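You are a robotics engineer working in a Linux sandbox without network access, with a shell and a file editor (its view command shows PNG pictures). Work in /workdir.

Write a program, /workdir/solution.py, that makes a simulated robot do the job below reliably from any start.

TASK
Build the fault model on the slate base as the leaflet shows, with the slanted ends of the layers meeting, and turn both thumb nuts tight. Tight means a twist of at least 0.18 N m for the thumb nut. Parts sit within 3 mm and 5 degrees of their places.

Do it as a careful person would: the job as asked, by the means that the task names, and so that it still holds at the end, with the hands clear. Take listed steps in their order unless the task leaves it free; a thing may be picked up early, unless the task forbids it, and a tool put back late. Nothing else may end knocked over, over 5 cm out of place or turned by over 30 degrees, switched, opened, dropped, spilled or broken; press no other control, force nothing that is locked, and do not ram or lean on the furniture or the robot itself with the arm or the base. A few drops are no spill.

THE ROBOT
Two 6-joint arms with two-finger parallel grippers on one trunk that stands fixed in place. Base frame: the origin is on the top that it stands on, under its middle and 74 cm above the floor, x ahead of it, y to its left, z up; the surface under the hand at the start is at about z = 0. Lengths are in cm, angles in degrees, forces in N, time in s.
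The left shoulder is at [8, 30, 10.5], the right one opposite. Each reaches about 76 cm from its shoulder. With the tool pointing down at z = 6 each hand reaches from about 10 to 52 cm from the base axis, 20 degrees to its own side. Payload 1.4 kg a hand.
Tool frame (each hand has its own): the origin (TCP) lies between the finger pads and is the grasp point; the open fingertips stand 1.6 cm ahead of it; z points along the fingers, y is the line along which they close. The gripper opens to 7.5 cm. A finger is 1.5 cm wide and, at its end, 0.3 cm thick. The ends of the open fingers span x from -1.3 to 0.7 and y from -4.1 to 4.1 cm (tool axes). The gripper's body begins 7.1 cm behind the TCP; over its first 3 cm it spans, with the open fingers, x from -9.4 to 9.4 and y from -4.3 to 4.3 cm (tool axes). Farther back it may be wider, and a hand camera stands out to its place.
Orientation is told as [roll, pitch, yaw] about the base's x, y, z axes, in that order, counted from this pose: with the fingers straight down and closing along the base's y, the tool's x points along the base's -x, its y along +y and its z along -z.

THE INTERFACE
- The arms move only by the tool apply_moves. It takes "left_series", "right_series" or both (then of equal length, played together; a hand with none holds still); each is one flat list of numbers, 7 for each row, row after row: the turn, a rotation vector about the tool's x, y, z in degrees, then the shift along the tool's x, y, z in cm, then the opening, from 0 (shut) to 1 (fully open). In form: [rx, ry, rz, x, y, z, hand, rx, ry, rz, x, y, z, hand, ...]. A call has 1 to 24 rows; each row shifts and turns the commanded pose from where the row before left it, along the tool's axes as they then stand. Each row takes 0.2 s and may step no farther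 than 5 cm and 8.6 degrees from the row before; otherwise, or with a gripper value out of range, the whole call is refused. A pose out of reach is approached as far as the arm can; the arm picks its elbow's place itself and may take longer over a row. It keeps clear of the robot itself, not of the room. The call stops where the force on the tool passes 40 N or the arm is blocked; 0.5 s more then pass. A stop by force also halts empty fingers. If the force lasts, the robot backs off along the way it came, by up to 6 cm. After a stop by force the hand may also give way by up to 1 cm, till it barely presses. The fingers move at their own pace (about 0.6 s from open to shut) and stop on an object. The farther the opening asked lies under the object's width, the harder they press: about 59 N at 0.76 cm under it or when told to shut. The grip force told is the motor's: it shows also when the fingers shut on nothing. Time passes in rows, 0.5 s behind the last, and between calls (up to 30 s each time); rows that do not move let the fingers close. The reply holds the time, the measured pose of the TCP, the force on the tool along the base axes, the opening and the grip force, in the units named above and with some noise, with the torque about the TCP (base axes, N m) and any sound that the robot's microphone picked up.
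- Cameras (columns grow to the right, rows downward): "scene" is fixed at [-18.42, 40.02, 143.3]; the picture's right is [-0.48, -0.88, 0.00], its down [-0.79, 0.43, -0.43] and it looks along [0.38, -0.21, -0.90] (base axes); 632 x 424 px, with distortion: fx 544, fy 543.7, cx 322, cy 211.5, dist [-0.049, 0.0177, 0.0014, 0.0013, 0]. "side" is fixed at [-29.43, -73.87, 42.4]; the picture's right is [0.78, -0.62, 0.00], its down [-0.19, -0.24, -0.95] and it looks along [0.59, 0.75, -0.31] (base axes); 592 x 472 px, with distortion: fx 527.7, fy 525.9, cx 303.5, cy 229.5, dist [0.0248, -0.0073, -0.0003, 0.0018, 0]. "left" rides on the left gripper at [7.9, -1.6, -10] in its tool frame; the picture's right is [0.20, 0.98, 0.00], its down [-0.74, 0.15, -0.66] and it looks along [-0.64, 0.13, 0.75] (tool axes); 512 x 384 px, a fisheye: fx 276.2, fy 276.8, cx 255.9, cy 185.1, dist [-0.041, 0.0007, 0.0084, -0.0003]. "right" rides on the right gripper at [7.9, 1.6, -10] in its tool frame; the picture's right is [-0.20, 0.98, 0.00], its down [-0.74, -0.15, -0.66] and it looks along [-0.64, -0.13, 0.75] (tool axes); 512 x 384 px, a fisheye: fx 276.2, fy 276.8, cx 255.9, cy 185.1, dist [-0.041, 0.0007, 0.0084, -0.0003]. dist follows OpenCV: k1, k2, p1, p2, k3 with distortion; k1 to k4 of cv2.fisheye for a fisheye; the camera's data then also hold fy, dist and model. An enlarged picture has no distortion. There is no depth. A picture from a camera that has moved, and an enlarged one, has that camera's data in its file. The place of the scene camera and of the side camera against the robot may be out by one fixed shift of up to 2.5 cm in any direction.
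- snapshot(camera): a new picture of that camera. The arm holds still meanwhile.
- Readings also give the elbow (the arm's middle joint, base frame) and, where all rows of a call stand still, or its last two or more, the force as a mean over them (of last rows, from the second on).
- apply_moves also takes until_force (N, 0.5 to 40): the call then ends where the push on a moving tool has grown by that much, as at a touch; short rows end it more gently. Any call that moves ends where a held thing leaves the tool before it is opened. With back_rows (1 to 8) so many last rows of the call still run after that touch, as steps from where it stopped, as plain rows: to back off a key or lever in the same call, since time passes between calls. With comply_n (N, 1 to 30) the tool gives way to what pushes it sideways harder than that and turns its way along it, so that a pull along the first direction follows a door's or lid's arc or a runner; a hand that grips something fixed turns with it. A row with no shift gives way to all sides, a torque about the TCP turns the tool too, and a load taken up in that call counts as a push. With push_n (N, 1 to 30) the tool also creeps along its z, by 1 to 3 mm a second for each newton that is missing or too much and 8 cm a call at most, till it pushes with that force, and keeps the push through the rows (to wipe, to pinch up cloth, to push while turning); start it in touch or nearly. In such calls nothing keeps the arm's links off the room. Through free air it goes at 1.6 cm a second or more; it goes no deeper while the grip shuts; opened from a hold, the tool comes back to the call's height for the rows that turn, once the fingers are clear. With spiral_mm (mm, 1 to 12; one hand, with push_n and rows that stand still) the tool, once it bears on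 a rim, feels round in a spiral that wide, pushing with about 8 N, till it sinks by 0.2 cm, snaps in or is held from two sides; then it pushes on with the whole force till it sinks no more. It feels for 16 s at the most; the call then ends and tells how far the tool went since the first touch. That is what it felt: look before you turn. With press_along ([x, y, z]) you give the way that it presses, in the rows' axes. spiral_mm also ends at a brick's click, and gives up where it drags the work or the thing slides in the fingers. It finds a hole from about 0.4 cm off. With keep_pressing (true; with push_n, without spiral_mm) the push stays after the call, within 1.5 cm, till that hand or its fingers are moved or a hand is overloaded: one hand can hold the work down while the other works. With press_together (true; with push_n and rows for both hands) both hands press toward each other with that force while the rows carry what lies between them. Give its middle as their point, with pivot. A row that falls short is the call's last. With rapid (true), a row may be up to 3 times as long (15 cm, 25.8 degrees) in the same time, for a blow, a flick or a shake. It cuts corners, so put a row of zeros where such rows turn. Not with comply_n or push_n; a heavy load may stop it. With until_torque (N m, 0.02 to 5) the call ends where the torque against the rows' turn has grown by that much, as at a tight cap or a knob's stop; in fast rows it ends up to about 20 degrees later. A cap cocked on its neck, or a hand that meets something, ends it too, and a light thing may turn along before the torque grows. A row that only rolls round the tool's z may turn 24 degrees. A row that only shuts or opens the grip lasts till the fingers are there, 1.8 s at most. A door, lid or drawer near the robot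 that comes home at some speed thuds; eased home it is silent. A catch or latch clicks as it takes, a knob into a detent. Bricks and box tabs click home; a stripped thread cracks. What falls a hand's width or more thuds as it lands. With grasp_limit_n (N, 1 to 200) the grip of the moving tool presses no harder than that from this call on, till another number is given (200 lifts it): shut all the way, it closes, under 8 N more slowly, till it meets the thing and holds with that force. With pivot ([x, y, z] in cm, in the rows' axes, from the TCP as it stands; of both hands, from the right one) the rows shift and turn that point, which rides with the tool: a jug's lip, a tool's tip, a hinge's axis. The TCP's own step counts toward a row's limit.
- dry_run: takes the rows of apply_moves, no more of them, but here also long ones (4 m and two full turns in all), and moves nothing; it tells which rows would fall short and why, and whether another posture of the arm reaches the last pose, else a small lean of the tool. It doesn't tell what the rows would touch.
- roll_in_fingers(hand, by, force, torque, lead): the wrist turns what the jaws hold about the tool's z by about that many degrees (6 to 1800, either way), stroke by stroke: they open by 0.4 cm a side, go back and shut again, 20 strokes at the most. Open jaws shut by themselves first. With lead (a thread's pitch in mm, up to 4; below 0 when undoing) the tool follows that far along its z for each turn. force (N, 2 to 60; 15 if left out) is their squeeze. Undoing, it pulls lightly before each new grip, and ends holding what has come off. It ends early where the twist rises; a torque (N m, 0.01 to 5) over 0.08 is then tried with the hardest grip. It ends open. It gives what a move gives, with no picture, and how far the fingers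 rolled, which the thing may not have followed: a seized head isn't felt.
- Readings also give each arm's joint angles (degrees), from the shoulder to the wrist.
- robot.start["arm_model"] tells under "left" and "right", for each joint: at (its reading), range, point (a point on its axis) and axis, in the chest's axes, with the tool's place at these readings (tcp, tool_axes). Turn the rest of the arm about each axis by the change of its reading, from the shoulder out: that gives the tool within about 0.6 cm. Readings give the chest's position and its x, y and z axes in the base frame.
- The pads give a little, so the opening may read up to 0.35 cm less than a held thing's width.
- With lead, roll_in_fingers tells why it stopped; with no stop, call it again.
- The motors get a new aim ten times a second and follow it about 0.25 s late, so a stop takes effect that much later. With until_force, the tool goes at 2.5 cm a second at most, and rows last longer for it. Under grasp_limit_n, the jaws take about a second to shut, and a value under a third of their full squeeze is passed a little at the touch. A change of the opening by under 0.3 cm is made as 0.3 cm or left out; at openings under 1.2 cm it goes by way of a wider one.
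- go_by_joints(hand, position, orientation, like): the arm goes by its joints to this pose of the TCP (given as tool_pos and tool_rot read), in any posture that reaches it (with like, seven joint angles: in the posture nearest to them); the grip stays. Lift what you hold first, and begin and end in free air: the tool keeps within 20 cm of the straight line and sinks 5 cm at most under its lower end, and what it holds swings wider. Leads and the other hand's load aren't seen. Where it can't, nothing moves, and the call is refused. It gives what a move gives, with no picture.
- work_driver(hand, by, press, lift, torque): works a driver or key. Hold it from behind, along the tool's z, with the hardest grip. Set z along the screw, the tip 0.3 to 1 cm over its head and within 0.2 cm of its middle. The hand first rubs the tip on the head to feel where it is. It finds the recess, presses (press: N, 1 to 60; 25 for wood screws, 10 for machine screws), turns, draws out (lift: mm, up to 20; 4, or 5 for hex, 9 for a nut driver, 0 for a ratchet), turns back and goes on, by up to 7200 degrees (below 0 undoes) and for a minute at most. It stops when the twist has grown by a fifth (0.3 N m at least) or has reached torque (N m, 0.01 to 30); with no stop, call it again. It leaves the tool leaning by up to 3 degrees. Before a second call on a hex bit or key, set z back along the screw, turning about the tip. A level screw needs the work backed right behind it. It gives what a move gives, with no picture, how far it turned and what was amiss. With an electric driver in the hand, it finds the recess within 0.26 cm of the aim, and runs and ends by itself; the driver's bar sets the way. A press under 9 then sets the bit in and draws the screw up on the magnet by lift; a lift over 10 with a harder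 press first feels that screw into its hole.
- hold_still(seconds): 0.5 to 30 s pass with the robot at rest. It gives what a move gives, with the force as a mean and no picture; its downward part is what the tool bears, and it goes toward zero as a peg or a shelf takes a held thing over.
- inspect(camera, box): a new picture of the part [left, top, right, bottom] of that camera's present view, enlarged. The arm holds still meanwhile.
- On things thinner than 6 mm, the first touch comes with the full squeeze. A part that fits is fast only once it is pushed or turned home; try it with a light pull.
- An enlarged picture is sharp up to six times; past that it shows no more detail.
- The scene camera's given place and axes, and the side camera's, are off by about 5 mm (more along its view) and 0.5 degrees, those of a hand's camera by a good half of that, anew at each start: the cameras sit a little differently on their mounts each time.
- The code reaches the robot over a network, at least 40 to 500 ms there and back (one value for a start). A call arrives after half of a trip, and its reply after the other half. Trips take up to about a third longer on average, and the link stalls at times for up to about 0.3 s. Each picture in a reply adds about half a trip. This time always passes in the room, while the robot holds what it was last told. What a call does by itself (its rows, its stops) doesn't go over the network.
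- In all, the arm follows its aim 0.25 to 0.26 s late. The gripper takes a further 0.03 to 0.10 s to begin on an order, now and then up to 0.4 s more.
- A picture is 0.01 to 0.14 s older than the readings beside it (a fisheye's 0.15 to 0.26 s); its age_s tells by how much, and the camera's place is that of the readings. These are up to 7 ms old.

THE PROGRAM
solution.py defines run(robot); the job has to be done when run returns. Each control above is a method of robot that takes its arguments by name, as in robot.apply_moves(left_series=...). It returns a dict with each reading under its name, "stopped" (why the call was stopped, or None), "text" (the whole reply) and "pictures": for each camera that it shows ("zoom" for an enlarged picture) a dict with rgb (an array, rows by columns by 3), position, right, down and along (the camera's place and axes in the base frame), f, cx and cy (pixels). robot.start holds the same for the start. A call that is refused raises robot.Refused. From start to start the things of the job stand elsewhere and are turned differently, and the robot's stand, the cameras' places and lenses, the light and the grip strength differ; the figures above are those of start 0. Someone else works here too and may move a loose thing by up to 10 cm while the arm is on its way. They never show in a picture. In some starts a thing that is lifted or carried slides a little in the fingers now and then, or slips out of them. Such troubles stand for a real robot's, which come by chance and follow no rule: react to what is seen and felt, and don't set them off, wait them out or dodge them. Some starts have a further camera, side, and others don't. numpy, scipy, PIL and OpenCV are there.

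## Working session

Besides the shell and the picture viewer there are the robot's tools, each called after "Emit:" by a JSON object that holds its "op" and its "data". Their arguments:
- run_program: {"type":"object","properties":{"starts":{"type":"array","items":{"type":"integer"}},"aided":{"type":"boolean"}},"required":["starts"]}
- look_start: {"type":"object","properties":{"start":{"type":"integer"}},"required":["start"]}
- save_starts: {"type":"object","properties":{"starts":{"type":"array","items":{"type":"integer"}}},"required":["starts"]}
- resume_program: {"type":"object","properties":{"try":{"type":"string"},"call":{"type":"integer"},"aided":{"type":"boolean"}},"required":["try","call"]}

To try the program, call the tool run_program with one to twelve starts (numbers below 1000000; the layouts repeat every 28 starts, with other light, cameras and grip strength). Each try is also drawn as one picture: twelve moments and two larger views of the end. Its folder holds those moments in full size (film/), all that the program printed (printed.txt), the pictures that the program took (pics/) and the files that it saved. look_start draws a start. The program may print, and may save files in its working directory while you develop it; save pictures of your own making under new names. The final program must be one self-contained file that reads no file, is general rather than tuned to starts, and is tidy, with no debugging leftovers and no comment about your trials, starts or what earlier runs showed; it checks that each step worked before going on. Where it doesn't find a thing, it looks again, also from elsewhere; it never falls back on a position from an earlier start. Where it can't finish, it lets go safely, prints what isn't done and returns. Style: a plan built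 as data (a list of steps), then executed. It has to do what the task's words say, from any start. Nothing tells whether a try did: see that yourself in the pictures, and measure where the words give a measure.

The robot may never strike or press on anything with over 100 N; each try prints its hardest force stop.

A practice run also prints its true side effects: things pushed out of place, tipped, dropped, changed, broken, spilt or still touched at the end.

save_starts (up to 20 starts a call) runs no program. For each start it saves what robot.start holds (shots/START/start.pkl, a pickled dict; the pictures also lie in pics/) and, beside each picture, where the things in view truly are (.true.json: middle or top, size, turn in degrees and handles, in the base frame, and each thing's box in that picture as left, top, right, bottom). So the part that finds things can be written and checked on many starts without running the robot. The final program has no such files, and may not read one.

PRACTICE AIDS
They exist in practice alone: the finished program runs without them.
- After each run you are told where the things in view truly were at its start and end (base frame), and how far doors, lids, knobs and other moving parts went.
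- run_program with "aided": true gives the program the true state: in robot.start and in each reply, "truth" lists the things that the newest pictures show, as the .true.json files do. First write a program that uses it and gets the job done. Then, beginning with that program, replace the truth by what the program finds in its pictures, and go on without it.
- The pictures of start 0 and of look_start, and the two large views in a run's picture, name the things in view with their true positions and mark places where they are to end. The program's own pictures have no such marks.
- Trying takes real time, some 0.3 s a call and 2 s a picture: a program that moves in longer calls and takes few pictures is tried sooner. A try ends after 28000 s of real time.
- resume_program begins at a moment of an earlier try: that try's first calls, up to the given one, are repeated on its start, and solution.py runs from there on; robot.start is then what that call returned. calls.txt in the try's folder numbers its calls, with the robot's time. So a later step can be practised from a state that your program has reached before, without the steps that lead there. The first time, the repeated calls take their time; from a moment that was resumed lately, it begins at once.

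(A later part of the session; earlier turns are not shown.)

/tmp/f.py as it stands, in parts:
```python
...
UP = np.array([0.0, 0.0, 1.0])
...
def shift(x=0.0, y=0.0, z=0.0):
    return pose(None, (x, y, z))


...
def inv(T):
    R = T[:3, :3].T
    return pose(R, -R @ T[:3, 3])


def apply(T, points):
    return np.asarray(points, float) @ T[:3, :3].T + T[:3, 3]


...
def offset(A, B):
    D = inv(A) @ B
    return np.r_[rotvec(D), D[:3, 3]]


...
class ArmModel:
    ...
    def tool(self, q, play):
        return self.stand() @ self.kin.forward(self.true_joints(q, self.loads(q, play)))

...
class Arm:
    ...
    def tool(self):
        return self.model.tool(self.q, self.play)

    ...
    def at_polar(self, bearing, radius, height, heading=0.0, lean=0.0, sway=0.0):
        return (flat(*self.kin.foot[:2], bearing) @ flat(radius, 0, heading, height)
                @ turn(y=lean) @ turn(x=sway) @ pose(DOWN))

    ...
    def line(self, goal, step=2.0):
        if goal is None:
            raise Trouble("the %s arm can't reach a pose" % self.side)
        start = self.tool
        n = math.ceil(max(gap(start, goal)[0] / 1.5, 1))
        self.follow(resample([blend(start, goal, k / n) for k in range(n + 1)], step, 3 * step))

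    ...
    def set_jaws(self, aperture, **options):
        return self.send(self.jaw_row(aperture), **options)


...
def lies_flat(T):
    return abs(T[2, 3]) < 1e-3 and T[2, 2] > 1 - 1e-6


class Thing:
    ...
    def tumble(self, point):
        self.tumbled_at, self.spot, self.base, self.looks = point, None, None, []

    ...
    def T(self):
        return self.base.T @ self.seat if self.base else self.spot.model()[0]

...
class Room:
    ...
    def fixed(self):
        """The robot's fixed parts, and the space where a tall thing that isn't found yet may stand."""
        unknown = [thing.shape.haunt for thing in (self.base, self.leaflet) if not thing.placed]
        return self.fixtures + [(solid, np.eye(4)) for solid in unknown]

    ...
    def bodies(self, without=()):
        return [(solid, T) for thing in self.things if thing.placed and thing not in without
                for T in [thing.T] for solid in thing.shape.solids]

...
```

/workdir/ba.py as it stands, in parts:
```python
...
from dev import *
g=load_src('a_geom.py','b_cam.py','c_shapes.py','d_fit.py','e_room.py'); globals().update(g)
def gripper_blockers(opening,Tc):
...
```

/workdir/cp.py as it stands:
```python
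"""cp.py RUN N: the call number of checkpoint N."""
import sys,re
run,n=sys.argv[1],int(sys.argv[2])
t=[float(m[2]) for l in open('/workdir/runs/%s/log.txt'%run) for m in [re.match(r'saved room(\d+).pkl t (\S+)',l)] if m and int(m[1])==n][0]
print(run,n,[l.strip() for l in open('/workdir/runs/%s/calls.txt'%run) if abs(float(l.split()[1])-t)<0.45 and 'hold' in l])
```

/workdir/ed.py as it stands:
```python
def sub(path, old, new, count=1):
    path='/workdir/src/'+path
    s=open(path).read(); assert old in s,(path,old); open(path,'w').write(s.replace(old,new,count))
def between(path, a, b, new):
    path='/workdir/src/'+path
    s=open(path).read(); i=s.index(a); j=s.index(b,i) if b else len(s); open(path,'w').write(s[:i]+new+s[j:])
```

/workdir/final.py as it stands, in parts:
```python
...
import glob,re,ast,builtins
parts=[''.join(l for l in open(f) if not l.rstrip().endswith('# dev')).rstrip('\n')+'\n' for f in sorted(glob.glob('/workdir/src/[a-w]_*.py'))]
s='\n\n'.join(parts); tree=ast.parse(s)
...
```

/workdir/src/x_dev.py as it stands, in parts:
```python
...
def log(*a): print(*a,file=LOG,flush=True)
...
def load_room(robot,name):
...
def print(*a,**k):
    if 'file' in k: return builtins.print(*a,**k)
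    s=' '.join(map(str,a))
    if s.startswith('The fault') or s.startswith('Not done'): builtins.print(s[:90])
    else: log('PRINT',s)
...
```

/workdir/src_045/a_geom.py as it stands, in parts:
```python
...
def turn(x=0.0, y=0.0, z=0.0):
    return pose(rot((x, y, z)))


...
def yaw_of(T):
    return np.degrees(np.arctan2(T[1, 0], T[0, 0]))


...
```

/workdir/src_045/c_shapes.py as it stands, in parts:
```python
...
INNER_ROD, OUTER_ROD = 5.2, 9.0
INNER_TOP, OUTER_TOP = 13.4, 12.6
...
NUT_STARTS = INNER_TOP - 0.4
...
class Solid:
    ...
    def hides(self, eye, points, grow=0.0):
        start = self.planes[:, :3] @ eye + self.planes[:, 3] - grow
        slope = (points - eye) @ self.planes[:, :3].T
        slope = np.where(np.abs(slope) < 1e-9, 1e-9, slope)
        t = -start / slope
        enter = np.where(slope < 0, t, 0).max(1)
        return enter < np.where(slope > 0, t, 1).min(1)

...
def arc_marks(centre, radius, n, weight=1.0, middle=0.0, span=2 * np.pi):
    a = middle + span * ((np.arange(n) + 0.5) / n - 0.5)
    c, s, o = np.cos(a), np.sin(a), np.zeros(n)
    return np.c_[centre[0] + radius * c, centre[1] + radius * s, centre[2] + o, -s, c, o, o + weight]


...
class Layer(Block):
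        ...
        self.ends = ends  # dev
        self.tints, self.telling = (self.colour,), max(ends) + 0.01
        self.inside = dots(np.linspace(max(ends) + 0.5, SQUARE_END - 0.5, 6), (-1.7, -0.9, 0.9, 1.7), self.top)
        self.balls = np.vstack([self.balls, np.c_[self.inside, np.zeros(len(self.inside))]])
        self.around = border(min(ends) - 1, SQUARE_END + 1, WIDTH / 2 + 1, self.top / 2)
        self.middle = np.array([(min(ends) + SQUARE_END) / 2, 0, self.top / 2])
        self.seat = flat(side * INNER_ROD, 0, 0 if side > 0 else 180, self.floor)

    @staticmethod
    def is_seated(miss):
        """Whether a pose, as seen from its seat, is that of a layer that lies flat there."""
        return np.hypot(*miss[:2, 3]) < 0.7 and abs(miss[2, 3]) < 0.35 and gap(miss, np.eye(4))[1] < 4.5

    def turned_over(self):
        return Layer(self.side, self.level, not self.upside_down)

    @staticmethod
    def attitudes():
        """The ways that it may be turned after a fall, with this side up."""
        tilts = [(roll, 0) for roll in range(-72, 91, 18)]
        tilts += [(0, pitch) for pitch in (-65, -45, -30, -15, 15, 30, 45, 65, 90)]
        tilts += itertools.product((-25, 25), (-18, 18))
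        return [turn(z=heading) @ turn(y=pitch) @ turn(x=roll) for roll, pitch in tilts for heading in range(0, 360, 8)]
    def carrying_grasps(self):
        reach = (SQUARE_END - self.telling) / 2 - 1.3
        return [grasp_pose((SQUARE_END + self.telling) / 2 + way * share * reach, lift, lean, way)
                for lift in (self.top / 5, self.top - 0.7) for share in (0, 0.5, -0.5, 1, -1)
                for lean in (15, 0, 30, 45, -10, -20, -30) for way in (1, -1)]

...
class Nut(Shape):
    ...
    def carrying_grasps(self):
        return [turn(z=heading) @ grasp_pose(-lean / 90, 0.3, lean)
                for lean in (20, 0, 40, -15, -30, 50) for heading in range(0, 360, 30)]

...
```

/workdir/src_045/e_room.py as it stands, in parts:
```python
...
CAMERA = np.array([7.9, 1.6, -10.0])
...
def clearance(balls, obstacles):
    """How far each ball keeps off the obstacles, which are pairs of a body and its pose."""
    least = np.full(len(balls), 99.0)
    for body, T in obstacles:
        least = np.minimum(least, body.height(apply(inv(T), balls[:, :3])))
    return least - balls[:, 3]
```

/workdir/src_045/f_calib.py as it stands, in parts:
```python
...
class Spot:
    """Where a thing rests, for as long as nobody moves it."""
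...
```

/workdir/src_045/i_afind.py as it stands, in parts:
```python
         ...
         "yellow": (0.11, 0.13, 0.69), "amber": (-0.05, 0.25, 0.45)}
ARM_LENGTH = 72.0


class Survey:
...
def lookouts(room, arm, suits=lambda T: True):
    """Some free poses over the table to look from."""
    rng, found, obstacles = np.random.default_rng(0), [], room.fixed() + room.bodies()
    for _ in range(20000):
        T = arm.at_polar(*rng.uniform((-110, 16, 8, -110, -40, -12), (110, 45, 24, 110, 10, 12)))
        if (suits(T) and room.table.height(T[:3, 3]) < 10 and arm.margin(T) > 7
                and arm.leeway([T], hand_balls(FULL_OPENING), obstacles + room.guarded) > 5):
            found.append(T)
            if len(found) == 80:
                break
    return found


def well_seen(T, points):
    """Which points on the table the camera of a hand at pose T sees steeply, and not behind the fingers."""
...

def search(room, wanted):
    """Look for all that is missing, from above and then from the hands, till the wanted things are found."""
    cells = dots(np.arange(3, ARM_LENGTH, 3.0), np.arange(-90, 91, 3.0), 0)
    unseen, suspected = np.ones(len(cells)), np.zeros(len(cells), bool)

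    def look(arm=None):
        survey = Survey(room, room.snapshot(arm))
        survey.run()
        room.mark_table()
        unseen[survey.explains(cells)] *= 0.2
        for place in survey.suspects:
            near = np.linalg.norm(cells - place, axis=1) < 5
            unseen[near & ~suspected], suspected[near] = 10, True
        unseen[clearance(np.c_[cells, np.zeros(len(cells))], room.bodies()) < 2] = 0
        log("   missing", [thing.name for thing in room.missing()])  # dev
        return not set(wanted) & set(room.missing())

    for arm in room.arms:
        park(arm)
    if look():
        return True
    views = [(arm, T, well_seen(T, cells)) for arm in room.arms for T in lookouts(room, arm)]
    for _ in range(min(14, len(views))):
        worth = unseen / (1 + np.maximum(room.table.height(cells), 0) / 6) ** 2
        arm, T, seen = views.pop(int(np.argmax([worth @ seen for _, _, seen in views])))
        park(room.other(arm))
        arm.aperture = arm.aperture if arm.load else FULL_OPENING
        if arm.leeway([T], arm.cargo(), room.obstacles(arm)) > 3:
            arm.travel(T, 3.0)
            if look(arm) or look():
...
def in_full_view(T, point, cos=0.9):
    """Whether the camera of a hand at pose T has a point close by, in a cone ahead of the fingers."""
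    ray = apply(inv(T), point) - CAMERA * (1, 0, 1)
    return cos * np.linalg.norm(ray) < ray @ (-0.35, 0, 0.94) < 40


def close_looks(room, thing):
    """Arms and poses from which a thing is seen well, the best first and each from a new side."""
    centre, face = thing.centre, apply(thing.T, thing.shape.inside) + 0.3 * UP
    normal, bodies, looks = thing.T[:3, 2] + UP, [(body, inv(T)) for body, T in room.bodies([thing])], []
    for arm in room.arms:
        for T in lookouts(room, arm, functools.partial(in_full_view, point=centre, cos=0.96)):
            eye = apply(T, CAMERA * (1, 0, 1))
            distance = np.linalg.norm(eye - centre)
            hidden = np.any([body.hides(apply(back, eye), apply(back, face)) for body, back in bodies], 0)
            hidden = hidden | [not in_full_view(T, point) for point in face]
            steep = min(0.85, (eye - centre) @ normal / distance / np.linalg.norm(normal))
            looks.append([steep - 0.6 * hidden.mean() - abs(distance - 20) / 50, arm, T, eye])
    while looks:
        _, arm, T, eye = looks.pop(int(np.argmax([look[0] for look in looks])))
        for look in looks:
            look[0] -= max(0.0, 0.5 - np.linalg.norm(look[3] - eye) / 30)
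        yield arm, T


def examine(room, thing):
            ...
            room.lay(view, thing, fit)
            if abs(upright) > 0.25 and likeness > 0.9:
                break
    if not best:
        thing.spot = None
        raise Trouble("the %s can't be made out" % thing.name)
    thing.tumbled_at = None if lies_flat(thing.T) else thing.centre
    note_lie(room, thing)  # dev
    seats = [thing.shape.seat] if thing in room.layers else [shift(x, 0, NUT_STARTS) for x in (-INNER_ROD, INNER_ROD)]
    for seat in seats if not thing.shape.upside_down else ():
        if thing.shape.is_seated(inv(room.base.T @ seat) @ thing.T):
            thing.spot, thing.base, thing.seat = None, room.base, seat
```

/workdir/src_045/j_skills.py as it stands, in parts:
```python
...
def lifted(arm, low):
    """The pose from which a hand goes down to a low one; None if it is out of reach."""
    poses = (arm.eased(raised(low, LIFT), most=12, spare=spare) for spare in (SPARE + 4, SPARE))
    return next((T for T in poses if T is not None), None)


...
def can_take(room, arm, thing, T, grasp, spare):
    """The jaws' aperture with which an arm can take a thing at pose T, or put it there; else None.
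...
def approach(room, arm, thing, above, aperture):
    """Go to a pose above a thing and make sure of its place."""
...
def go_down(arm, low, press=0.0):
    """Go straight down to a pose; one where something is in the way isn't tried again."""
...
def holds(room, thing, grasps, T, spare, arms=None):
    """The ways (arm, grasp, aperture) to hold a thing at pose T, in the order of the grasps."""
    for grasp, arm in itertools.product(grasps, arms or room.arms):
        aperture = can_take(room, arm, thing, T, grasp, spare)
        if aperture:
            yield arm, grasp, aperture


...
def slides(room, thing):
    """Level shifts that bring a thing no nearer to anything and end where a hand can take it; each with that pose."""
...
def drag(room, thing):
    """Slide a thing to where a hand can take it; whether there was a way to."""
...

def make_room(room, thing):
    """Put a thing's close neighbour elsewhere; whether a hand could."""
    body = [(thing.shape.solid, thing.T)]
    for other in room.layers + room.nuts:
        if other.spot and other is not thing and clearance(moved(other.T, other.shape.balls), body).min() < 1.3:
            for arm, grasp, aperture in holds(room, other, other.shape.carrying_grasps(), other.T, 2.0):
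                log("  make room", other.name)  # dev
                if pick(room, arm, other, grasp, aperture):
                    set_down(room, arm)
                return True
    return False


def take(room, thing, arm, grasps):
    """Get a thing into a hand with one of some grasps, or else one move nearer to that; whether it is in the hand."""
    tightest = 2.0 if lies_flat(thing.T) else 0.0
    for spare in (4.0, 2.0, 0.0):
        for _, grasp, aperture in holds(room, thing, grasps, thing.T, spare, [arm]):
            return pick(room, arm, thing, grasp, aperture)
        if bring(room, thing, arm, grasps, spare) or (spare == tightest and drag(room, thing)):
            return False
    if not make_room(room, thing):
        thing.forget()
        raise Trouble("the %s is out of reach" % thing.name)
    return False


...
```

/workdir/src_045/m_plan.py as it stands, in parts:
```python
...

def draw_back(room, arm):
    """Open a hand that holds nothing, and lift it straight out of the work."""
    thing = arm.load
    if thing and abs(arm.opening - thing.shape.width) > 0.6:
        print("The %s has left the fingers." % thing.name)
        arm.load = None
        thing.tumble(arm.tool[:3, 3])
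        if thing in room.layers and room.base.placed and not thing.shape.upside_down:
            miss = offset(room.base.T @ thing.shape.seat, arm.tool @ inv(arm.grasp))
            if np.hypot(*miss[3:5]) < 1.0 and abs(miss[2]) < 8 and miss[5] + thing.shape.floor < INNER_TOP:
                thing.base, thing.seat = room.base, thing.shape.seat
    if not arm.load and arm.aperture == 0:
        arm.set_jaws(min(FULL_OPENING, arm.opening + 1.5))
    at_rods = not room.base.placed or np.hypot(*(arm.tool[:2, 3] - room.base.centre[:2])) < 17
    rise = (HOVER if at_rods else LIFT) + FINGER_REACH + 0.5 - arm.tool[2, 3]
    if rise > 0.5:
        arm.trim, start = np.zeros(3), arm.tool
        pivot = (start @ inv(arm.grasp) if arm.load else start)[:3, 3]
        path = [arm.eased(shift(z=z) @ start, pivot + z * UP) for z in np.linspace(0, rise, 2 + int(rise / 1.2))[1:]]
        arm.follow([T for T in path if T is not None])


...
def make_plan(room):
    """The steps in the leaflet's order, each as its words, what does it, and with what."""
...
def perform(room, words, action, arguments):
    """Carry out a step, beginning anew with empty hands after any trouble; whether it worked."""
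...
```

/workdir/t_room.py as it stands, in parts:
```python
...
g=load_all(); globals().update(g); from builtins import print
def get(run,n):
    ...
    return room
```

```bash
cd /workdir && cat > /tmp/e1.py <<'EOF'
import sys; sys.path.insert(0,'/workdir')
from ed import *
sub('c_shapes.py','''    @staticmethod
    def is_seated(miss):
        """Whether a pose, as seen from its seat, is that of a layer''','''    def seats(self):
        return [self.seat]

    @staticmethod
    def is_seated(miss):
        """Whether a pose, as seen from its seat, is that of a layer''')
sub('c_shapes.py','''    @staticmethod
    def is_seated(miss):
        """Whether a pose, as seen from where the thread''','''    @staticmethod
    def seats():
        return [shift(x, 0, NUT_STARTS) for x in (-INNER_ROD, INNER_ROD)]

    @staticmethod
    def is_seated(miss):
        """Whether a pose, as seen from where the thread''')
sub('i_afind.py','''    seats = [thing.shape.seat] if thing in room.layers else [shift(x, 0, NUT_STARTS) for x in (-INNER_ROD, INNER_ROD)]
    for seat in seats if not''','''    for seat in thing.shape.seats() if not''')
between('m_plan.py','def draw_back','    if not arm.load and arm.aperture == 0','''def seat_below(room, thing, T):
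    """The seat over which a thing at pose T hangs on its own rods, or None."""
    for seat in thing.shape.seats() if room.base.placed and not thing.shape.upside_down else ():
        miss = offset(room.base.T @ seat, T)
        if np.hypot(*miss[3:5]) < 1.0 and abs(miss[2]) * thing.shape.has_ends < 8 and T[2, 3] < INNER_TOP - 0.15:
            return seat
    return None


def draw_back(room, arm):
    """Open a hand that holds nothing, or a nut that the thread may have taken; lift it straight out of the work."""
    thing = arm.load
    seat = thing and seat_below(room, thing, arm.tool @ inv(arm.grasp))
    if thing and abs(arm.opening - thing.shape.width) > 0.6:
        print("The %s has left the fingers." % thing.name)
        arm.load = None
        thing.tumble(arm.tool[:3, 3])
    if seat is not None and arm.load not in room.layers:
        arm.load, thing.base, thing.seat = None, room.base, seat
''')
sub('i_afind.py','ARM_LENGTH = 72.0\n','ARM_LENGTH = 72.0\nCHANCE = np.random.default_rng(0)\n')
sub('i_afind.py','''    """Some free poses over the table to look from."""
    rng, found, obstacles = np.random.default_rng(0), [], room.fixed() + room.bodies()''','''    """Some free poses over the table to look from, new ones each time."""
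    found, obstacles = [], room.fixed() + room.bodies()''')
sub('i_afind.py','arm.at_polar(*rng.uniform(','arm.at_polar(*CHANCE.uniform(')
sub('i_afind.py','''def search(room, wanted):''','''def hidden(T, points, bodies):
    """Which points some bodies hide from the camera of a hand at pose T."""
    eye = apply(T, CAMERA * (1, 0, 1))
    return np.any([body.hides(apply(inv(at), eye), apply(inv(at), points)) for body, at in bodies], 0)


def search(room, wanted):''')
sub('i_afind.py','''    unseen, suspected = np.ones(len(cells)), np.zeros(len(cells), bool)
''','''    unseen, suspected = np.ones(len(cells)), np.zeros(len(cells), bool)
    falls = [thing.tumbled_at for thing in wanted if thing.tumbled_at is not None and not thing.placed]
    for point in falls:
        unseen += 30 / (1 + np.square((cells - point)[:, :2] / 15).sum(1)) ** 2
''')
sub('i_afind.py','''            unseen[near & ~suspected], suspected[near] = 10, True
        unseen[clearance(np.c_[cells, np.zeros(len(cells))], room.bodies()) < 2] = 0''','''            unseen[near & ~suspected] += 10
            suspected[near] = True
        unseen[clearance(np.c_[cells + UP, np.zeros(len(cells))], room.bodies()) < (0 if falls else 2)] = 0''')
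sub('i_afind.py','''    views = [(arm, T, well_seen(T, cells)) for arm in room.arms for T in lookouts(room, arm)]''','''    views = [(arm, T, well_seen(T, cells) & ~hidden(T, cells + UP, room.bodies()))
             for arm in room.arms for T in lookouts(room, arm)]''')
sub('i_afind.py','''    normal, bodies, looks = thing.T[:3, 2] + UP, [(body, inv(T)) for body, T in room.bodies([thing])], []''','''    normal, bodies, looks = thing.T[:3, 2] + UP, room.bodies([thing]), []''')
sub('i_afind.py','''            hidden = np.any([body.hides(apply(back, eye), apply(back, face)) for body, back in bodies], 0)
            hidden = hidden | [not in_full_view(T, point) for point in face]
''','''            lost = hidden(T, face, bodies) | [not in_full_view(T, point) for point in face]
''')
sub('i_afind.py','0.6 * hidden.mean()','0.6 * lost.mean()')
sub('j_skills.py','''def make_room(room, thing):''','''def pull_out(room, thing):
    """Pinch a nut between level fingers, however it is tipped, and draw it into the open; whether a hand could."""
    level = inv(thing.T) @ shift(*thing.centre - thing.shape.middle)
    ways = holds(room, thing, level @ thing.shape.carrying_grasps(), thing.T, 0.0)
    for (slide, _), (arm, grasp, aperture) in itertools.product(slides(room, thing), ways):
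        if can_take(room, arm, thing, shift(*slide) @ thing.T, grasp, 0.0):
            log("  pull out", thing.name, arm.side, slide)  # dev
            about_centre = shift(*-thing.centre) @ thing.T @ grasp
            approach(room, arm, thing, lifted(arm, thing.T @ grasp), aperture)
            low = shift(*thing.centre) @ about_centre
            go_down(arm, low)
            thing.tumble(thing.centre + slide)
            arm.set_jaws(0.0)
            arm.line(shift(*slide + 0.2 * UP) @ low, 1.0)
            arm.set_jaws(aperture)
            arm.line(lifted(arm, arm.tool))
            return True
    return False


def make_room(room, thing):''')
sub('j_skills.py','''    tightest = 2.0 if lies_flat(thing.T) else 0.0
''','''    tightest, shifts = 2.0 if lies_flat(thing.T) else 0.0, [drag] if thing.shape.has_ends else [pull_out, drag]
''')
sub('j_skills.py','(spare == tightest and drag(room, thing))','(spare == tightest and any(way(room, thing) for way in shifts))')
EOF
python3 /tmp/e1.py && python3 final.py /tmp/f.py && cat t_room.py src/x_dev.py src/x_exp15.py src/x_exp14.py; cat src/e_room.py
```

```text
undefined set() 
unused {None, '_'} 
long [] 2746
import sys,time,collections; sys.path.insert(0,'/workdir')
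from fake import *
g=load_all(); globals().update(g); from builtins import print
def get(run,n):
    s=int(run.split('start')[1]); room=load_room(Fake(g,s%28),'/workdir/runs/%s/room%02d.pkl'%(run,n))
    room.robot.r=dict(room.reading); room.robot.T={a.side:a.command for a in room.arms}
    return room
import pickle, time, traceback
np.set_printoptions(precision=2,suppress=True,linewidth=190)
LOG=open('log.txt','w')
DEV={'n':0,'room':None}
def log(*a): print(*a,file=LOG,flush=True)
def note_move(arm,reply,stopped):
    heard=[l for l in reply['text'].split('\n') if l and ('reach' in l or not l.startswith(('left','right','time_s','chest','truth','stop')))]
    if stopped or heard: log('   !!',reply['time_s'],arm.side,stopped,heard)
def note_fit(view,thing,fit):
    if not hasattr(view,'fits'): view.fits=[]
    view.fits.append((thing.name,fit))
    if not hasattr(view,'no'):
        DEV['n']+=1; view.no=DEV['n']
    if not fit.count: return
    if not hasattr(view,'canvas'): view.canvas=cv2.resize(view.rgb,None,fx=2,fy=2,interpolation=cv2.INTER_CUBIC)
    px=view.pixels(apply(fit.T,fit.marks[:,:3]))
    for p,s in zip(px,fit.found):
        cv2.circle(view.canvas,tuple(int(round(v*16)) for v in ((p+0.5)*2-0.5)),16,(0,255,0) if s>0.4 else (255,0,0),-1,cv2.LINE_AA,4)
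    cv2.putText(view.canvas,'%.2f'%fit.score,tuple(int(v) for v in px.mean(0)*2),0,0.6,(255,255,0),2)
    cv2.imwrite('fit_%03d.jpg'%view.no,view.canvas[...,::-1],[cv2.IMWRITE_JPEG_QUALITY,80])
    log('      fit',view.no,view.arm.side if view.arm else 'scene',thing.name,round(fit.score,2),fit.count)
def note_grasp(arm,grasp):
    log('   in hand',offset(inv(grasp),inv(arm.grasp)),'opening',arm.opening)
def note_truth(room,arm,tag,thing=None):
    if tag!="released": return
    if 'truth' not in room.robot.start: return
    thing=thing or arm.load
    r=room.robot.snapshot(camera=arm.side)
    W=arm.tool@inv(arm.grasp) if arm.load else thing.T
    B=[t for t in r['truth'] if t['name']=='slate base']
    c=apply(W,thing.shape.middle)
    ts=[t for t in r['truth'] if t['name']==' '.join(thing.name.split()[-2:])]
    if ts and B:
        t=min(ts,key=lambda t:np.linalg.norm(t['centre']-c)); TB=flat(*B[0]['centre'][:2],yaw_of(room.base.T))
        log('   truth',tag,'est',apply(inv(room.base.T),c),round(tilt_of(W),1),'true',apply(inv(TB),t['centre']),t['tilt'],'base',B[0]['centre'],B[0]['yaw'],B[0]['tilt'],'t',room.reading['time_s'])
def from_truth(room,things):
    nuts=list(room.nuts)
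    for t in things:
        T=flat(*t['centre'][:2],t['yaw'])
        if t['name']=='slate base': room.base.spot=Spot(room.estimate,T,0.3,1)
        elif t['name']=='leaflet': room.leaflet.spot=Spot(room.estimate,T,0.3,1)
        elif t['name']=='thumb nut' and nuts: nuts.pop(0).spot=Spot(room.estimate,T,0.3,1)
        elif t['name'].endswith(' layer'):
            l=min([l for l in room.layers if l.shape.colour==t['name'].split()[0]],key=lambda l:abs(SQUARE_END-min(l.shape.ends)-t['size'][0]))
            l.spot=Spot(room.estimate,T@turn(z=180 if l.shape.side<0 else 0)@shift(-l.shape.middle[0]),0.3,1)
def note_base(room,T): log('   base local',offset(room.base.T,T))
def save_room(room,name):
    class P(pickle.Pickler):
        def persistent_id(s,o): return o.__name__ if isinstance(o,type) and globals().get(o.__name__) is o else ('ROBOT' if o is room.robot else None)
    room.reading={k:v for k,v in room.reading.items() if k!='pictures'}
    P(open(name,'wb')).dump(room); log('saved',name,'t',room.reading['time_s'])
def load_room(robot,name):
    class U(pickle.Unpickler):
        def persistent_load(s,k): return robot if k=='ROBOT' else globals()[k]
    room=U(open(name,'rb')).load()
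    for t in room.things:
        t.__dict__={"tumbled_at":None,"misses":0,"looks":[],**t.__dict__}; fresh=Layer(t.shape.side,t.shape.level,t.shape.upside_down) if isinstance(t.shape,Layer) else Nut(t.shape.upside_down) if isinstance(t.shape,Nut) else type(t.shape)()
        t.shape.__dict__=fresh.__dict__
    room.guarded=[(b,np.eye(4)) for b in guarded_bodies([a.kin.foot for a in room.arms])]
    for a in room.arms:
        if not hasattr(a,'refused'): a.refused=np.zeros((0,6))
        a.adrift=True
    return room
def truth_search(room):
    ts=[t for t in room.robot.snapshot(camera='scene')['truth'] if t['name']!='thumb nut' or (abs(t['centre'][1])<75 and 0<t['centre'][0]<70)]
    nuts=[n for n in room.nuts if not n.base]
    for t in ts:
        T=flat(*t['centre'][:2],t['yaw'])
        if t['centre'][2]>2: continue
        if t['name']=='thumb nut' and nuts: nuts.pop(0).spot=Spot(room.estimate,T,0.3,1)
        elif t['name'].endswith(' layer'):
            l=min([l for l in room.layers if l.shape.colour==t['name'].split()[0]],key=lambda l:abs(SQUARE_END-min(l.shape.ends)-t['size'][0]))
            T=T@turn(z=180 if l.shape.side<0 else 0)@shift(-l.shape.middle[0])
            if not l.spot or gap(T,l.T)[0]>0.8: l.spot=Spot(room.estimate,T,0.3,1); log('  refound',l.name,t['centre'],t['tilt'])
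DEV['t0']=time.time()
def checkpoint(room):
    room.rest(); DEV['cp']=DEV.get('cp',0)+1
    save_room(room,'room%02d.pkl'%DEV['cp'])
import builtins
def print(*a,**k):
    if 'file' in k: return builtins.print(*a,**k)
    s=' '.join(map(str,a))
    if s.startswith('The fault') or s.startswith('Not done'): builtins.print(s[:90])
    else: log('PRINT',s)
def true_of(room,thing):
    if 'truth' not in room.robot.start: return None
    ts=[t for t in room.robot.snapshot(camera='scene')['truth'] if t['name']==thing.kind]
    if thing in room.layers: ts=[t for t in ts if abs(max(t['size'])-(SQUARE_END-min(thing.shape.ends)))<0.12] or ts
    return [(t['centre'],t['yaw'],t.get('tilt')) for t in ts]
def note_lie(room,thing):
    log('  lies',thing.name,thing.centre,round(yaw_of(thing.T)),round(tilt_of(thing.T)),'upside down'*thing.shape.upside_down,'true',true_of(room,thing))
def run(robot):
    P=builtins.print
    room=Room(robot); L,R=room.arms
    def off(tag): P(tag,'L',offset(L.command,tool_pose(room.reading,'left')),'R',offset(R.command,tool_pose(room.reading,'right')),room.reading['time_s'])
    from_truth(room,robot.start['truth'])
    for arm in room.arms: draw_back(room,arm)
    for arm in room.arms: park(arm)
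    room.rest(); off('parked')
    P(repr(robot.dry_run(right_series=[0,0,0,0,0,0,1])['text']), list(robot.dry_run(right_series=[0,0,0,0,0,0,1])))
    far=R.at_polar(50,36,22,0,-25)
    R.travel(far); room.rest(); off('far'); park(R); room.rest(); off('parked')
    for k in range(3):
        s=L.send(L.rows([shift(z=1.5*(-1)**k)@L.tool]*1+[shift(x=2*(-1)**k)@L.tool]),until_force=0.5); P(s); off('stop'); room.rest(1.0); off('rest')
    R.travel(far); room.rest(); off('far'); park(R); room.rest(); off('parked')
    for arm in room.arms:
        T=arm.command
        try:
            room.reading=r=robot.go_by_joints(hand=arm.side,position=[float(v) for v in T[:3,3]],orientation=[float(v) for v in Rotation.from_matrix(T[:3,:3]@DOWN).as_euler('xyz',degrees=True)])
            P([l for l in r['text'].split('\n') if l and not l.startswith(('left','right','time_s','chest','truth'))],r['stopped'])
        except Exception as e: P('refused',e)
        off('sync'); room.rest(); off('rest')
    R.travel(far); room.rest(); off('far'); park(R); room.rest(); off('parked')
# ---------------------------------------------------------------- the robot's shape

FULL_OPENING = 7.5
CAMERA = np.array([7.9, 1.6, -10.0])


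class Balls:
    """A body made of balls, given as rows of x, y, z and radius."""

    def __init__(self, rows):
        self.centres, self.radii = rows[:, :3], rows[:, 3]

    def height(self, points):
        return (cdist(points, self.centres) - self.radii).min(1)

    def hides(self, eye, points, grow=0.0):
        rays = points - eye
        length = np.linalg.norm(rays, axis=1, keepdims=True)
        along = rays / length @ (self.centres - eye).T
        nearest = np.clip(along, 0, length)
        beside = ((self.centres - eye) ** 2).sum(1) - 2 * along * nearest + nearest ** 2
        return (beside < (self.radii + grow) ** 2).any(1)


def chain(a, b, n):
    return np.linspace(np.array(a, float), np.array(b, float), n)


def moved(T, balls):
    """Balls carried to a pose, or to each of many."""
    centres = balls[:, :3] @ np.swapaxes(T[..., :3, :3], -1, -2) + T[..., None, :3, 3]
    return np.concatenate([centres, np.broadcast_to(balls[:, 3:], centres.shape[:-1] + (1,))], -1)


@functools.lru_cache
def hand_balls(opening):
    """Balls in the tool's frame that cover the fingers, body, motor and camera."""
    y = opening / 2
    finger = np.vstack([chain((0.35, y + 0.2, 1.3, 0.3), (0.0, y + 1.1, -6.0, 1.3), 7),
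                        chain((-0.5, y + 0.2, 1.3, 0.3), (-4.0, y + 0.9, -5.0, 1.3), 6),
                        chain((-6.3, y + 1.0, -6.4, 1.3), (-8.5, y + 1.0, -6.8, 1.3), 2)])
    body = [(x, v, -8.3, 1.4) for x in np.linspace(-8.4, -0.3, 6) for v in (-3.2, -1.6, 0, 1.6, 3.2)]
    rest = [(-4.4, 0, -11.5, 3.3), (-4.4, 0, -15, 3.6), (-8, 0, -10.5, 2), (8.3, 1.6, -10.6, 1.8),
            (8.3, -1.6, -10.6, 1.8)]
    return np.vstack([finger, finger * (1, -1, 1, 1), body, rest, chain((0, 0, -12, 1.2), (6, 0, -11.2, 1.6), 4)])


def hand_solids(opening):
    """The fingers and the gripper's body, as they block the hand camera's view."""
    outline = ((0.6, 1.6, 0.3), (-0.7, 1.6, 0.3), (0.9, -7, 2.3), (-6.6, -7, 2.3))
    fingers = [Solid([(x, side * (opening / 2 + t), z) for x, z, thick in outline for t in (0, thick)])
               for side in (-1, 1)]
    return fingers + [box((-9.4, 0.9), (-4.5, 4.5), (-20, -6.0))]


def link_balls(kin, frames):
    """Balls along the upper arm and forearm, and round the wrist and its motor."""
    shoulder, elbow, bend, wrist = kin.points[1:5]
    links = (chain((*shoulder, 5.5), (*elbow, 5.5), 5), chain((*elbow + (6, 0, 6), 5), (*bend, 4.5), 5),
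             np.array([(*wrist, 5.5), (*wrist + (5.7, 0, 0), 4.6)]))
    return np.concatenate([moved(frames[..., i + 1, :, :], balls) for i, balls in enumerate(links)], -2)


def column(*rings):
    """The hull of level rings, each given as x, y, z and radius."""
    return Solid(np.vstack([arc_marks(ring[:3], ring[3], 10)[:, :3] for ring in rings]))


def fixed_solids(feet):
    """The camera's mast, and the arms' feet with their plates."""
    solids = [column((0, 0, 0, 5.7), (0, 0, 5, 5.7), (0, 0, 11, 3.7)), column((0, 0, 10, 2.9), (-22, 0, 60, 4.0))]
    for x, y, _ in feet:
        solids += [box((x - 3.8, x + 3.8), (y - 10.2, y + 10.2), (0, 0.4)), column((x, y, 0, 4.0), (x, y, 8, 4.0))]
    return solids


def guarded_bodies(feet):
    """About the space round its trunk and feet that the robot keeps its hands out of."""
    balls = [(0, 0, 3, 4.8), (0, 0, 11, 3.8), (-3, 0, 17, 3.8)] + [(x + 0.4, y, 9.8, 6.2) for x, y, _ in feet]
    return [Balls(np.array(balls))] + [box((x - 3.4, x + 4), (y - 11, y + 11), (-9, 6.7)) for x, y, _ in feet]


def clearance(balls, obstacles):
    """How far each ball keeps off the obstacles, which are pairs of a body and its pose."""
    least = np.full(len(balls), 99.0)
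    for body, T in obstacles:
        least = np.minimum(least, body.height(apply(inv(T), balls[:, :3])))
    return least - balls[:, 3]cat: src/x_exp15.py: No such file or directory
```

```bash
cd /workdir && cat > /tmp/t1.py <<'EOF'
import sys; sys.path.insert(0,'/workdir')
from t_room import *
room=get('046_start226',31)
nut=[n for n in room.nuts if not n.base][0]
print(room.base.centre,yaw_of(room.base.T),apply(inv(room.base.T),(39.7,-9.6,1.0)))
for a in room.arms: a.load=None; a.adrift=False
nut.tumble(np.array([37.65,-13.79,16.68]))
P=np.array([[39.7,-9.6,1.0]])
class S:
    def __init__(s,room,view): s.suspects=[]; s.arm=view
    def run(s):
        if s.arm:
            T=s.arm.tool; ring=P+arc_marks((0,0,0),1.2,8)[:,:3]
            print(s.arm.side,T[:3,3],'seen',well_seen(T,P),'hidden',hidden(T,ring,room.bodies()).mean(),'dist',round(np.linalg.norm(apply(T,CAMERA)-P[0])))
    def explains(s,cells):
        if s.arm: return well_seen(s.arm.tool,cells)&~hidden(s.arm.tool,cells,room.bodies())
        return ~hidden(shift(-18,40,143),cells,room.bodies())
g['Survey']=S; room.snapshot=lambda arm=None:arm
t0=time.time(); search(room,[nut]); print(time.time()-t0)
room.refind=lambda *a:True; room.learn_from=lambda *a:None
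for heading in range(0,360,45):
    T=shift(*P[0])@turn(z=heading)@turn(y=40)@shift(*-nut.shape.middle)
    nut.spot=Spot(room.estimate,T,0.3,2); t0=time.time()
    can=any(holds(room,nut,nut.shape.carrying_grasps(),nut.T,0.0))
    print(heading,'direct',can,'pull',pull_out(room,nut),nut.tumbled_at,round(time.time()-t0,1))
EOF
python3 /tmp/t1.py
```

```text
[ 33.31 -15.6    1.1 ] -81.9747117350709 [-5.05  7.16  1.  ]
left [13.47  1.43 22.51] seen [False] hidden 1.0 dist 48
right [ 32.42 -48.08  16.48] seen [False] hidden 1.0 dist 49
left [31.8  12.15 18.13] seen [ True] hidden 0.25 dist 41
right [ 43.15 -34.98  20.73] seen [False] hidden 1.0 dist 37
left [25.89 11.97 19.12] seen [False] hidden 0.25 dist 43
right [ 38.6  -39.    13.84] seen [False] hidden 0.25 dist 44
right [37.67 -0.79 22.97] seen [False] hidden 1.0 dist 31
right [ 49.13 -37.98  11.93] seen [False] hidden 0.0 dist 41
right [ 44.85 -42.81  22.72] seen [False] hidden 0.5 dist 39
right [ 35.79 -34.35  19.18] seen [False] hidden 1.0 dist 41
left [29.58 14.04 23.46] seen [ True] hidden 0.375 dist 45
right [ 33.85 -40.84  19.25] seen [False] hidden 1.0 dist 37
right [ 41.64 -11.12  19.54] seen [False] hidden 0.25 dist 25
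right [ 32.97 -49.91  14.67] seen [False] hidden 1.0 dist 51
2.539245843887329
0 direct False pull False [ 37.65 -13.79  16.68] 0.8
45 direct False pull False [ 37.65 -13.79  16.68] 0.8
90 direct False pull False [ 37.65 -13.79  16.68] 0.8
135 direct False pull False [ 37.65 -13.79  16.68] 0.9
180 direct False pull False [ 37.65 -13.79  16.68] 0.9
225 direct False pull False [ 37.65 -13.79  16.68] 0.8
270 direct False pull False [ 37.65 -13.79  16.68] 0.7
315 direct False pull False [ 37.65 -13.79  16.68] 0.7
```

```bash
cd /workdir && cp src_045/j_skills.py src/j_skills.py && python3 final.py /tmp/f.py && diff -r src_045 src | grep -v "^Only" ; (for n in "0 1 2 3" "4 5 6 7" "24 25 26 27"; do timeout 550 python3 plan_test.py $n & done; wait)
```

```text
undefined set() 
unused {None, '_'} 
long [] 2727
diff -r src_045/c_shapes.py src/c_shapes.py
155a156,158
>     def seats(self):
>         return [self.seat]
> 
245a249,252
> 
>     @staticmethod
>     def seats():
>         return [shift(x, 0, NUT_STARTS) for x in (-INNER_ROD, INNER_ROD)]
diff -r src_045/i_afind.py src/i_afind.py
7a8
> CHANCE = np.random.default_rng(0)
222,223c223,224
<     """Some free poses over the table to look from."""
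<     rng, found, obstacles = np.random.default_rng(0), [], room.fixed() + room.bodies()
---
>     """Some free poses over the table to look from, new ones each time."""
>     found, obstacles = [], room.fixed() + room.bodies()
225c226
<         T = arm.at_polar(*rng.uniform((-110, 16, 8, -110, -40, -12), (110, 45, 24, 110, 10, 12)))
---
>         T = arm.at_polar(*CHANCE.uniform((-110, 16, 8, -110, -40, -12), (110, 45, 24, 110, 10, 12)))
242a244,249
> def hidden(T, points, bodies):
>     """Which points some bodies hide from the camera of a hand at pose T."""
>     eye = apply(T, CAMERA * (1, 0, 1))
>     return np.any([body.hides(apply(inv(at), eye), apply(inv(at), points)) for body, at in bodies], 0)
> 
> 
246a254,256
>     falls = [thing.tumbled_at for thing in wanted if thing.tumbled_at is not None and not thing.placed]
>     for point in falls:
>         unseen += 30 / (1 + np.square((cells - point)[:, :2] / 15).sum(1)) ** 2
255,256c265,267
<             unseen[near & ~suspected], suspected[near] = 10, True
<         unseen[clearance(np.c_[cells, np.zeros(len(cells))], room.bodies()) < 2] = 0
---
>             unseen[near & ~suspected] += 10
>             suspected[near] = True
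>         unseen[clearance(np.c_[cells + UP, np.zeros(len(cells))], room.bodies()) < (0 if falls else 2)] = 0
264c275,276
<     views = [(arm, T, well_seen(T, cells)) for arm in room.arms for T in lookouts(room, arm)]
---
>     views = [(arm, T, well_seen(T, cells) & ~hidden(T, cells + UP, room.bodies()))
>              for arm in room.arms for T in lookouts(room, arm)]
300c312
<     normal, bodies, looks = thing.T[:3, 2] + UP, [(body, inv(T)) for body, T in room.bodies([thing])], []
---
>     normal, bodies, looks = thing.T[:3, 2] + UP, room.bodies([thing]), []
305,306c317
<             hidden = np.any([body.hides(apply(back, eye), apply(back, face)) for body, back in bodies], 0)
<             hidden = hidden | [not in_full_view(T, point) for point in face]
---
>             lost = hidden(T, face, bodies) | [not in_full_view(T, point) for point in face]
308c319
<             looks.append([steep - 0.6 * hidden.mean() - abs(distance - 20) / 50, arm, T, eye])
---
>             looks.append([steep - 0.6 * lost.mean() - abs(distance - 20) / 50, arm, T, eye])
342,343c353
<     seats = [thing.shape.seat] if thing in room.layers else [shift(x, 0, NUT_STARTS) for x in (-INNER_ROD, INNER_ROD)]
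<     for seat in seats if not thing.shape.upside_down else ():
---
>     for seat in thing.shape.seats() if not thing.shape.upside_down else ():
diff -r src_045/m_plan.py src/m_plan.py
5a6,14
> def seat_below(room, thing, T):
>     """The seat over which a thing at pose T hangs on its own rods, or None."""
>     for seat in thing.shape.seats() if room.base.placed and not thing.shape.upside_down else ():
>         miss = offset(room.base.T @ seat, T)
>         if np.hypot(*miss[3:5]) < 1.0 and abs(miss[2]) * thing.shape.has_ends < 8 and T[2, 3] < INNER_TOP - 0.15:
>             return seat
>     return None
> 
> 
7c16
<     """Open a hand that holds nothing, and lift it straight out of the work."""
---
>     """Open a hand that holds nothing, or a nut that the thread may have taken; lift it straight out of the work."""
8a18
>     seat = thing and seat_below(room, thing, arm.tool @ inv(arm.grasp))
13,16c23,24
<         if thing in room.layers and room.base.placed and not thing.shape.upside_down:
<             miss = offset(room.base.T @ thing.shape.seat, arm.tool @ inv(arm.grasp))
<             if np.hypot(*miss[3:5]) < 1.0 and abs(miss[2]) < 8 and miss[5] + thing.shape.floor < INNER_TOP:
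<                 thing.base, thing.seat = room.base, thing.shape.seat
---
>     if seat is not None and arm.load not in room.layers:
>         arm.load, thing.base, thing.seat = None, room.base, seat
diff -r src_045/x_dev.py src/x_dev.py
7c7
<     heard=[l for l in reply['text'].split('\n') if l and ('reach' in l or not l.startswith(('left','right','time_s','chest','truth','stopped')))]
---
>     heard=[l for l in reply['text'].split('\n') if l and ('reach' in l or not l.startswith(('left','right','time_s','chest','truth','stop')))]
diff -r src_045/x_drop.py src/x_drop.py
1c1
< DEV.update(rng=None,dropped=set(),hazard=1/55)
---
> DEV.update(rng=None,dropped=set(),hazard=1/110)
7c7
<         k=DEV['rng'].geometric(DEV['hazard']*(1 if len(rows)>3 else 0.3))
---
>         k=DEV['rng'].geometric(DEV['hazard']*(1 if len(rows)>3 else 0.3)*(4 if thing in self.room.nuts else 1))
24 20 53.7 1719 []
0 22 71.5 2031 []
4 25 72.8 2287 []
1 23 61.2 2126 []
5 24 83.3 2269 []
25 21 132.9 2229 []
2 24 85.1 2242 []
6 22 82.9 2246 []
26 22 84.4 2130 []
3 21 75.2 2172 []
7 24 56.6 2280 []
27 22 55.2 2310 []
```

```bash
cd /workdir && cat > src/x_go.py <<'EOF'
import glob,re
def run(robot):
    t=robot.start['time_s']; found=[]
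    for f in glob.glob('/workdir/runs/04[56]_*/log.txt'):
        for m in re.finditer(r'saved (room\d+.pkl) t (\S+)',open(f).read()):
            if abs(float(m[2])-t)<0.3: found.append(f[:-7]+m[1])
    room=min((load_room(robot,f) for f in found),key=lambda r:sum(np.abs(np.array(r.reading[s+'_tool_pos'])-robot.start[s+'_tool_pos']).sum() for s in ('left','right')))
    log('CASE',found)
    perform(room,'recover',recover,())
    for step in make_plan(room)[-3:]:
        builtins.print(step[0],perform(room,*step))
ATTEMPTS=3
EOF
./build.sh x_dev.py x_go.py && python3 -c "import solution" && python3 cp.py 046_start231 26
```

```text
046_start231 26 ['1008 1473.8 s hold_still']
```

Emit:
{"op": "resume_program", "data": {"try": "046_start231", "call": 1008, "aided": true}}

```text
start 231: the program ran to its end; ended at 1833 s after 159 calls; force stops 0; side effects: none; picture: runs/047_start231/film.png
truly, at the start (base frame, cm): slate base middle [36.9, -13.8, 6.7], turned -82.0 degrees; pink layer middle [44.4, 10.5, 1.2], turned 16.0 degrees; red layer middle [45.4, -55.2, 0.8], turned -154.0 degrees; black layer middle [52.7, 25.7, 0.7], turned -140.0 degrees; blue layer middle [35.3, -43.3, 0.8], turned -59.0 degrees; cream layer middle [12.6, 8.5, 1.0], turned 20.0 degrees; green layer middle [22.6, -35.7, 0.7], turned 69.0 degrees; red layer middle [47.3, -39.3, 0.8], turned 130.0 degrees; black layer middle [28.4, 34.4, 0.7], turned 9.0 degrees; blue layer middle [22.0, -48.3, 0.8], turned 0.0 degrees; cream layer middle [31.0, 7.5, 1.0], turned 66.0 degrees; yellow layer middle [21.5, -15.7, 1.2], turned 175.0 degrees; green layer middle [20.6, -4.4, 0.7], turned 0.0 degrees; thumb nut middle [10.1, -9.3, 0.7], turned -27.0 degrees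; thumb nut middle [50.7, -14.9, 0.7], turned -175.0 degrees; leaflet middle [64.8, -14.5, 13.3], turned -87.0 degrees
truly, at the end (base frame, cm): slate base middle [36.9, -13.8, 6.7], turned -82.0 degrees; pink layer middle [36.4, -9.7, 3.4], turned -82.0 degrees; red layer middle [36.2, -9.1, 5.4], turned -82.0 degrees; black layer middle [36.2, -8.8, 6.8], turned -83.0 degrees; blue layer middle [36.1, -8.5, 8.3], turned -82.0 degrees; cream layer middle [36.2, -8.2, 10.1], turned -82.0 degrees; green layer middle [36.1, -7.6, 11.7], turned -82.0 degrees; red layer middle [37.8, -19.8, 3.0], turned -83.0 degrees; black layer middle [37.8, -19.6, 4.4], turned -82.0 degrees; blue layer middle [37.7, -19.2, 5.9], turned -82.0 degrees; cream layer middle [37.6, -18.8, 7.7], turned -82.0 degrees; yellow layer middle [37.6, -18.2, 9.9], turned -82.0 degrees; green layer middle [37.6, -17.9, 11.7], turned -82.0 degrees; thumb nut middle [36.2, -8.7, 13.1], turned 6.0 degrees; thumb nut middle [37.7, -19.0, 13.1], turned -176.0 degrees; plaster spine middle [27.6, 64.9, 3.0], turned -84.0 degrees
screw the left thumb nut tight True
screw the right thumb nut tight True
take the hands clear True
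```

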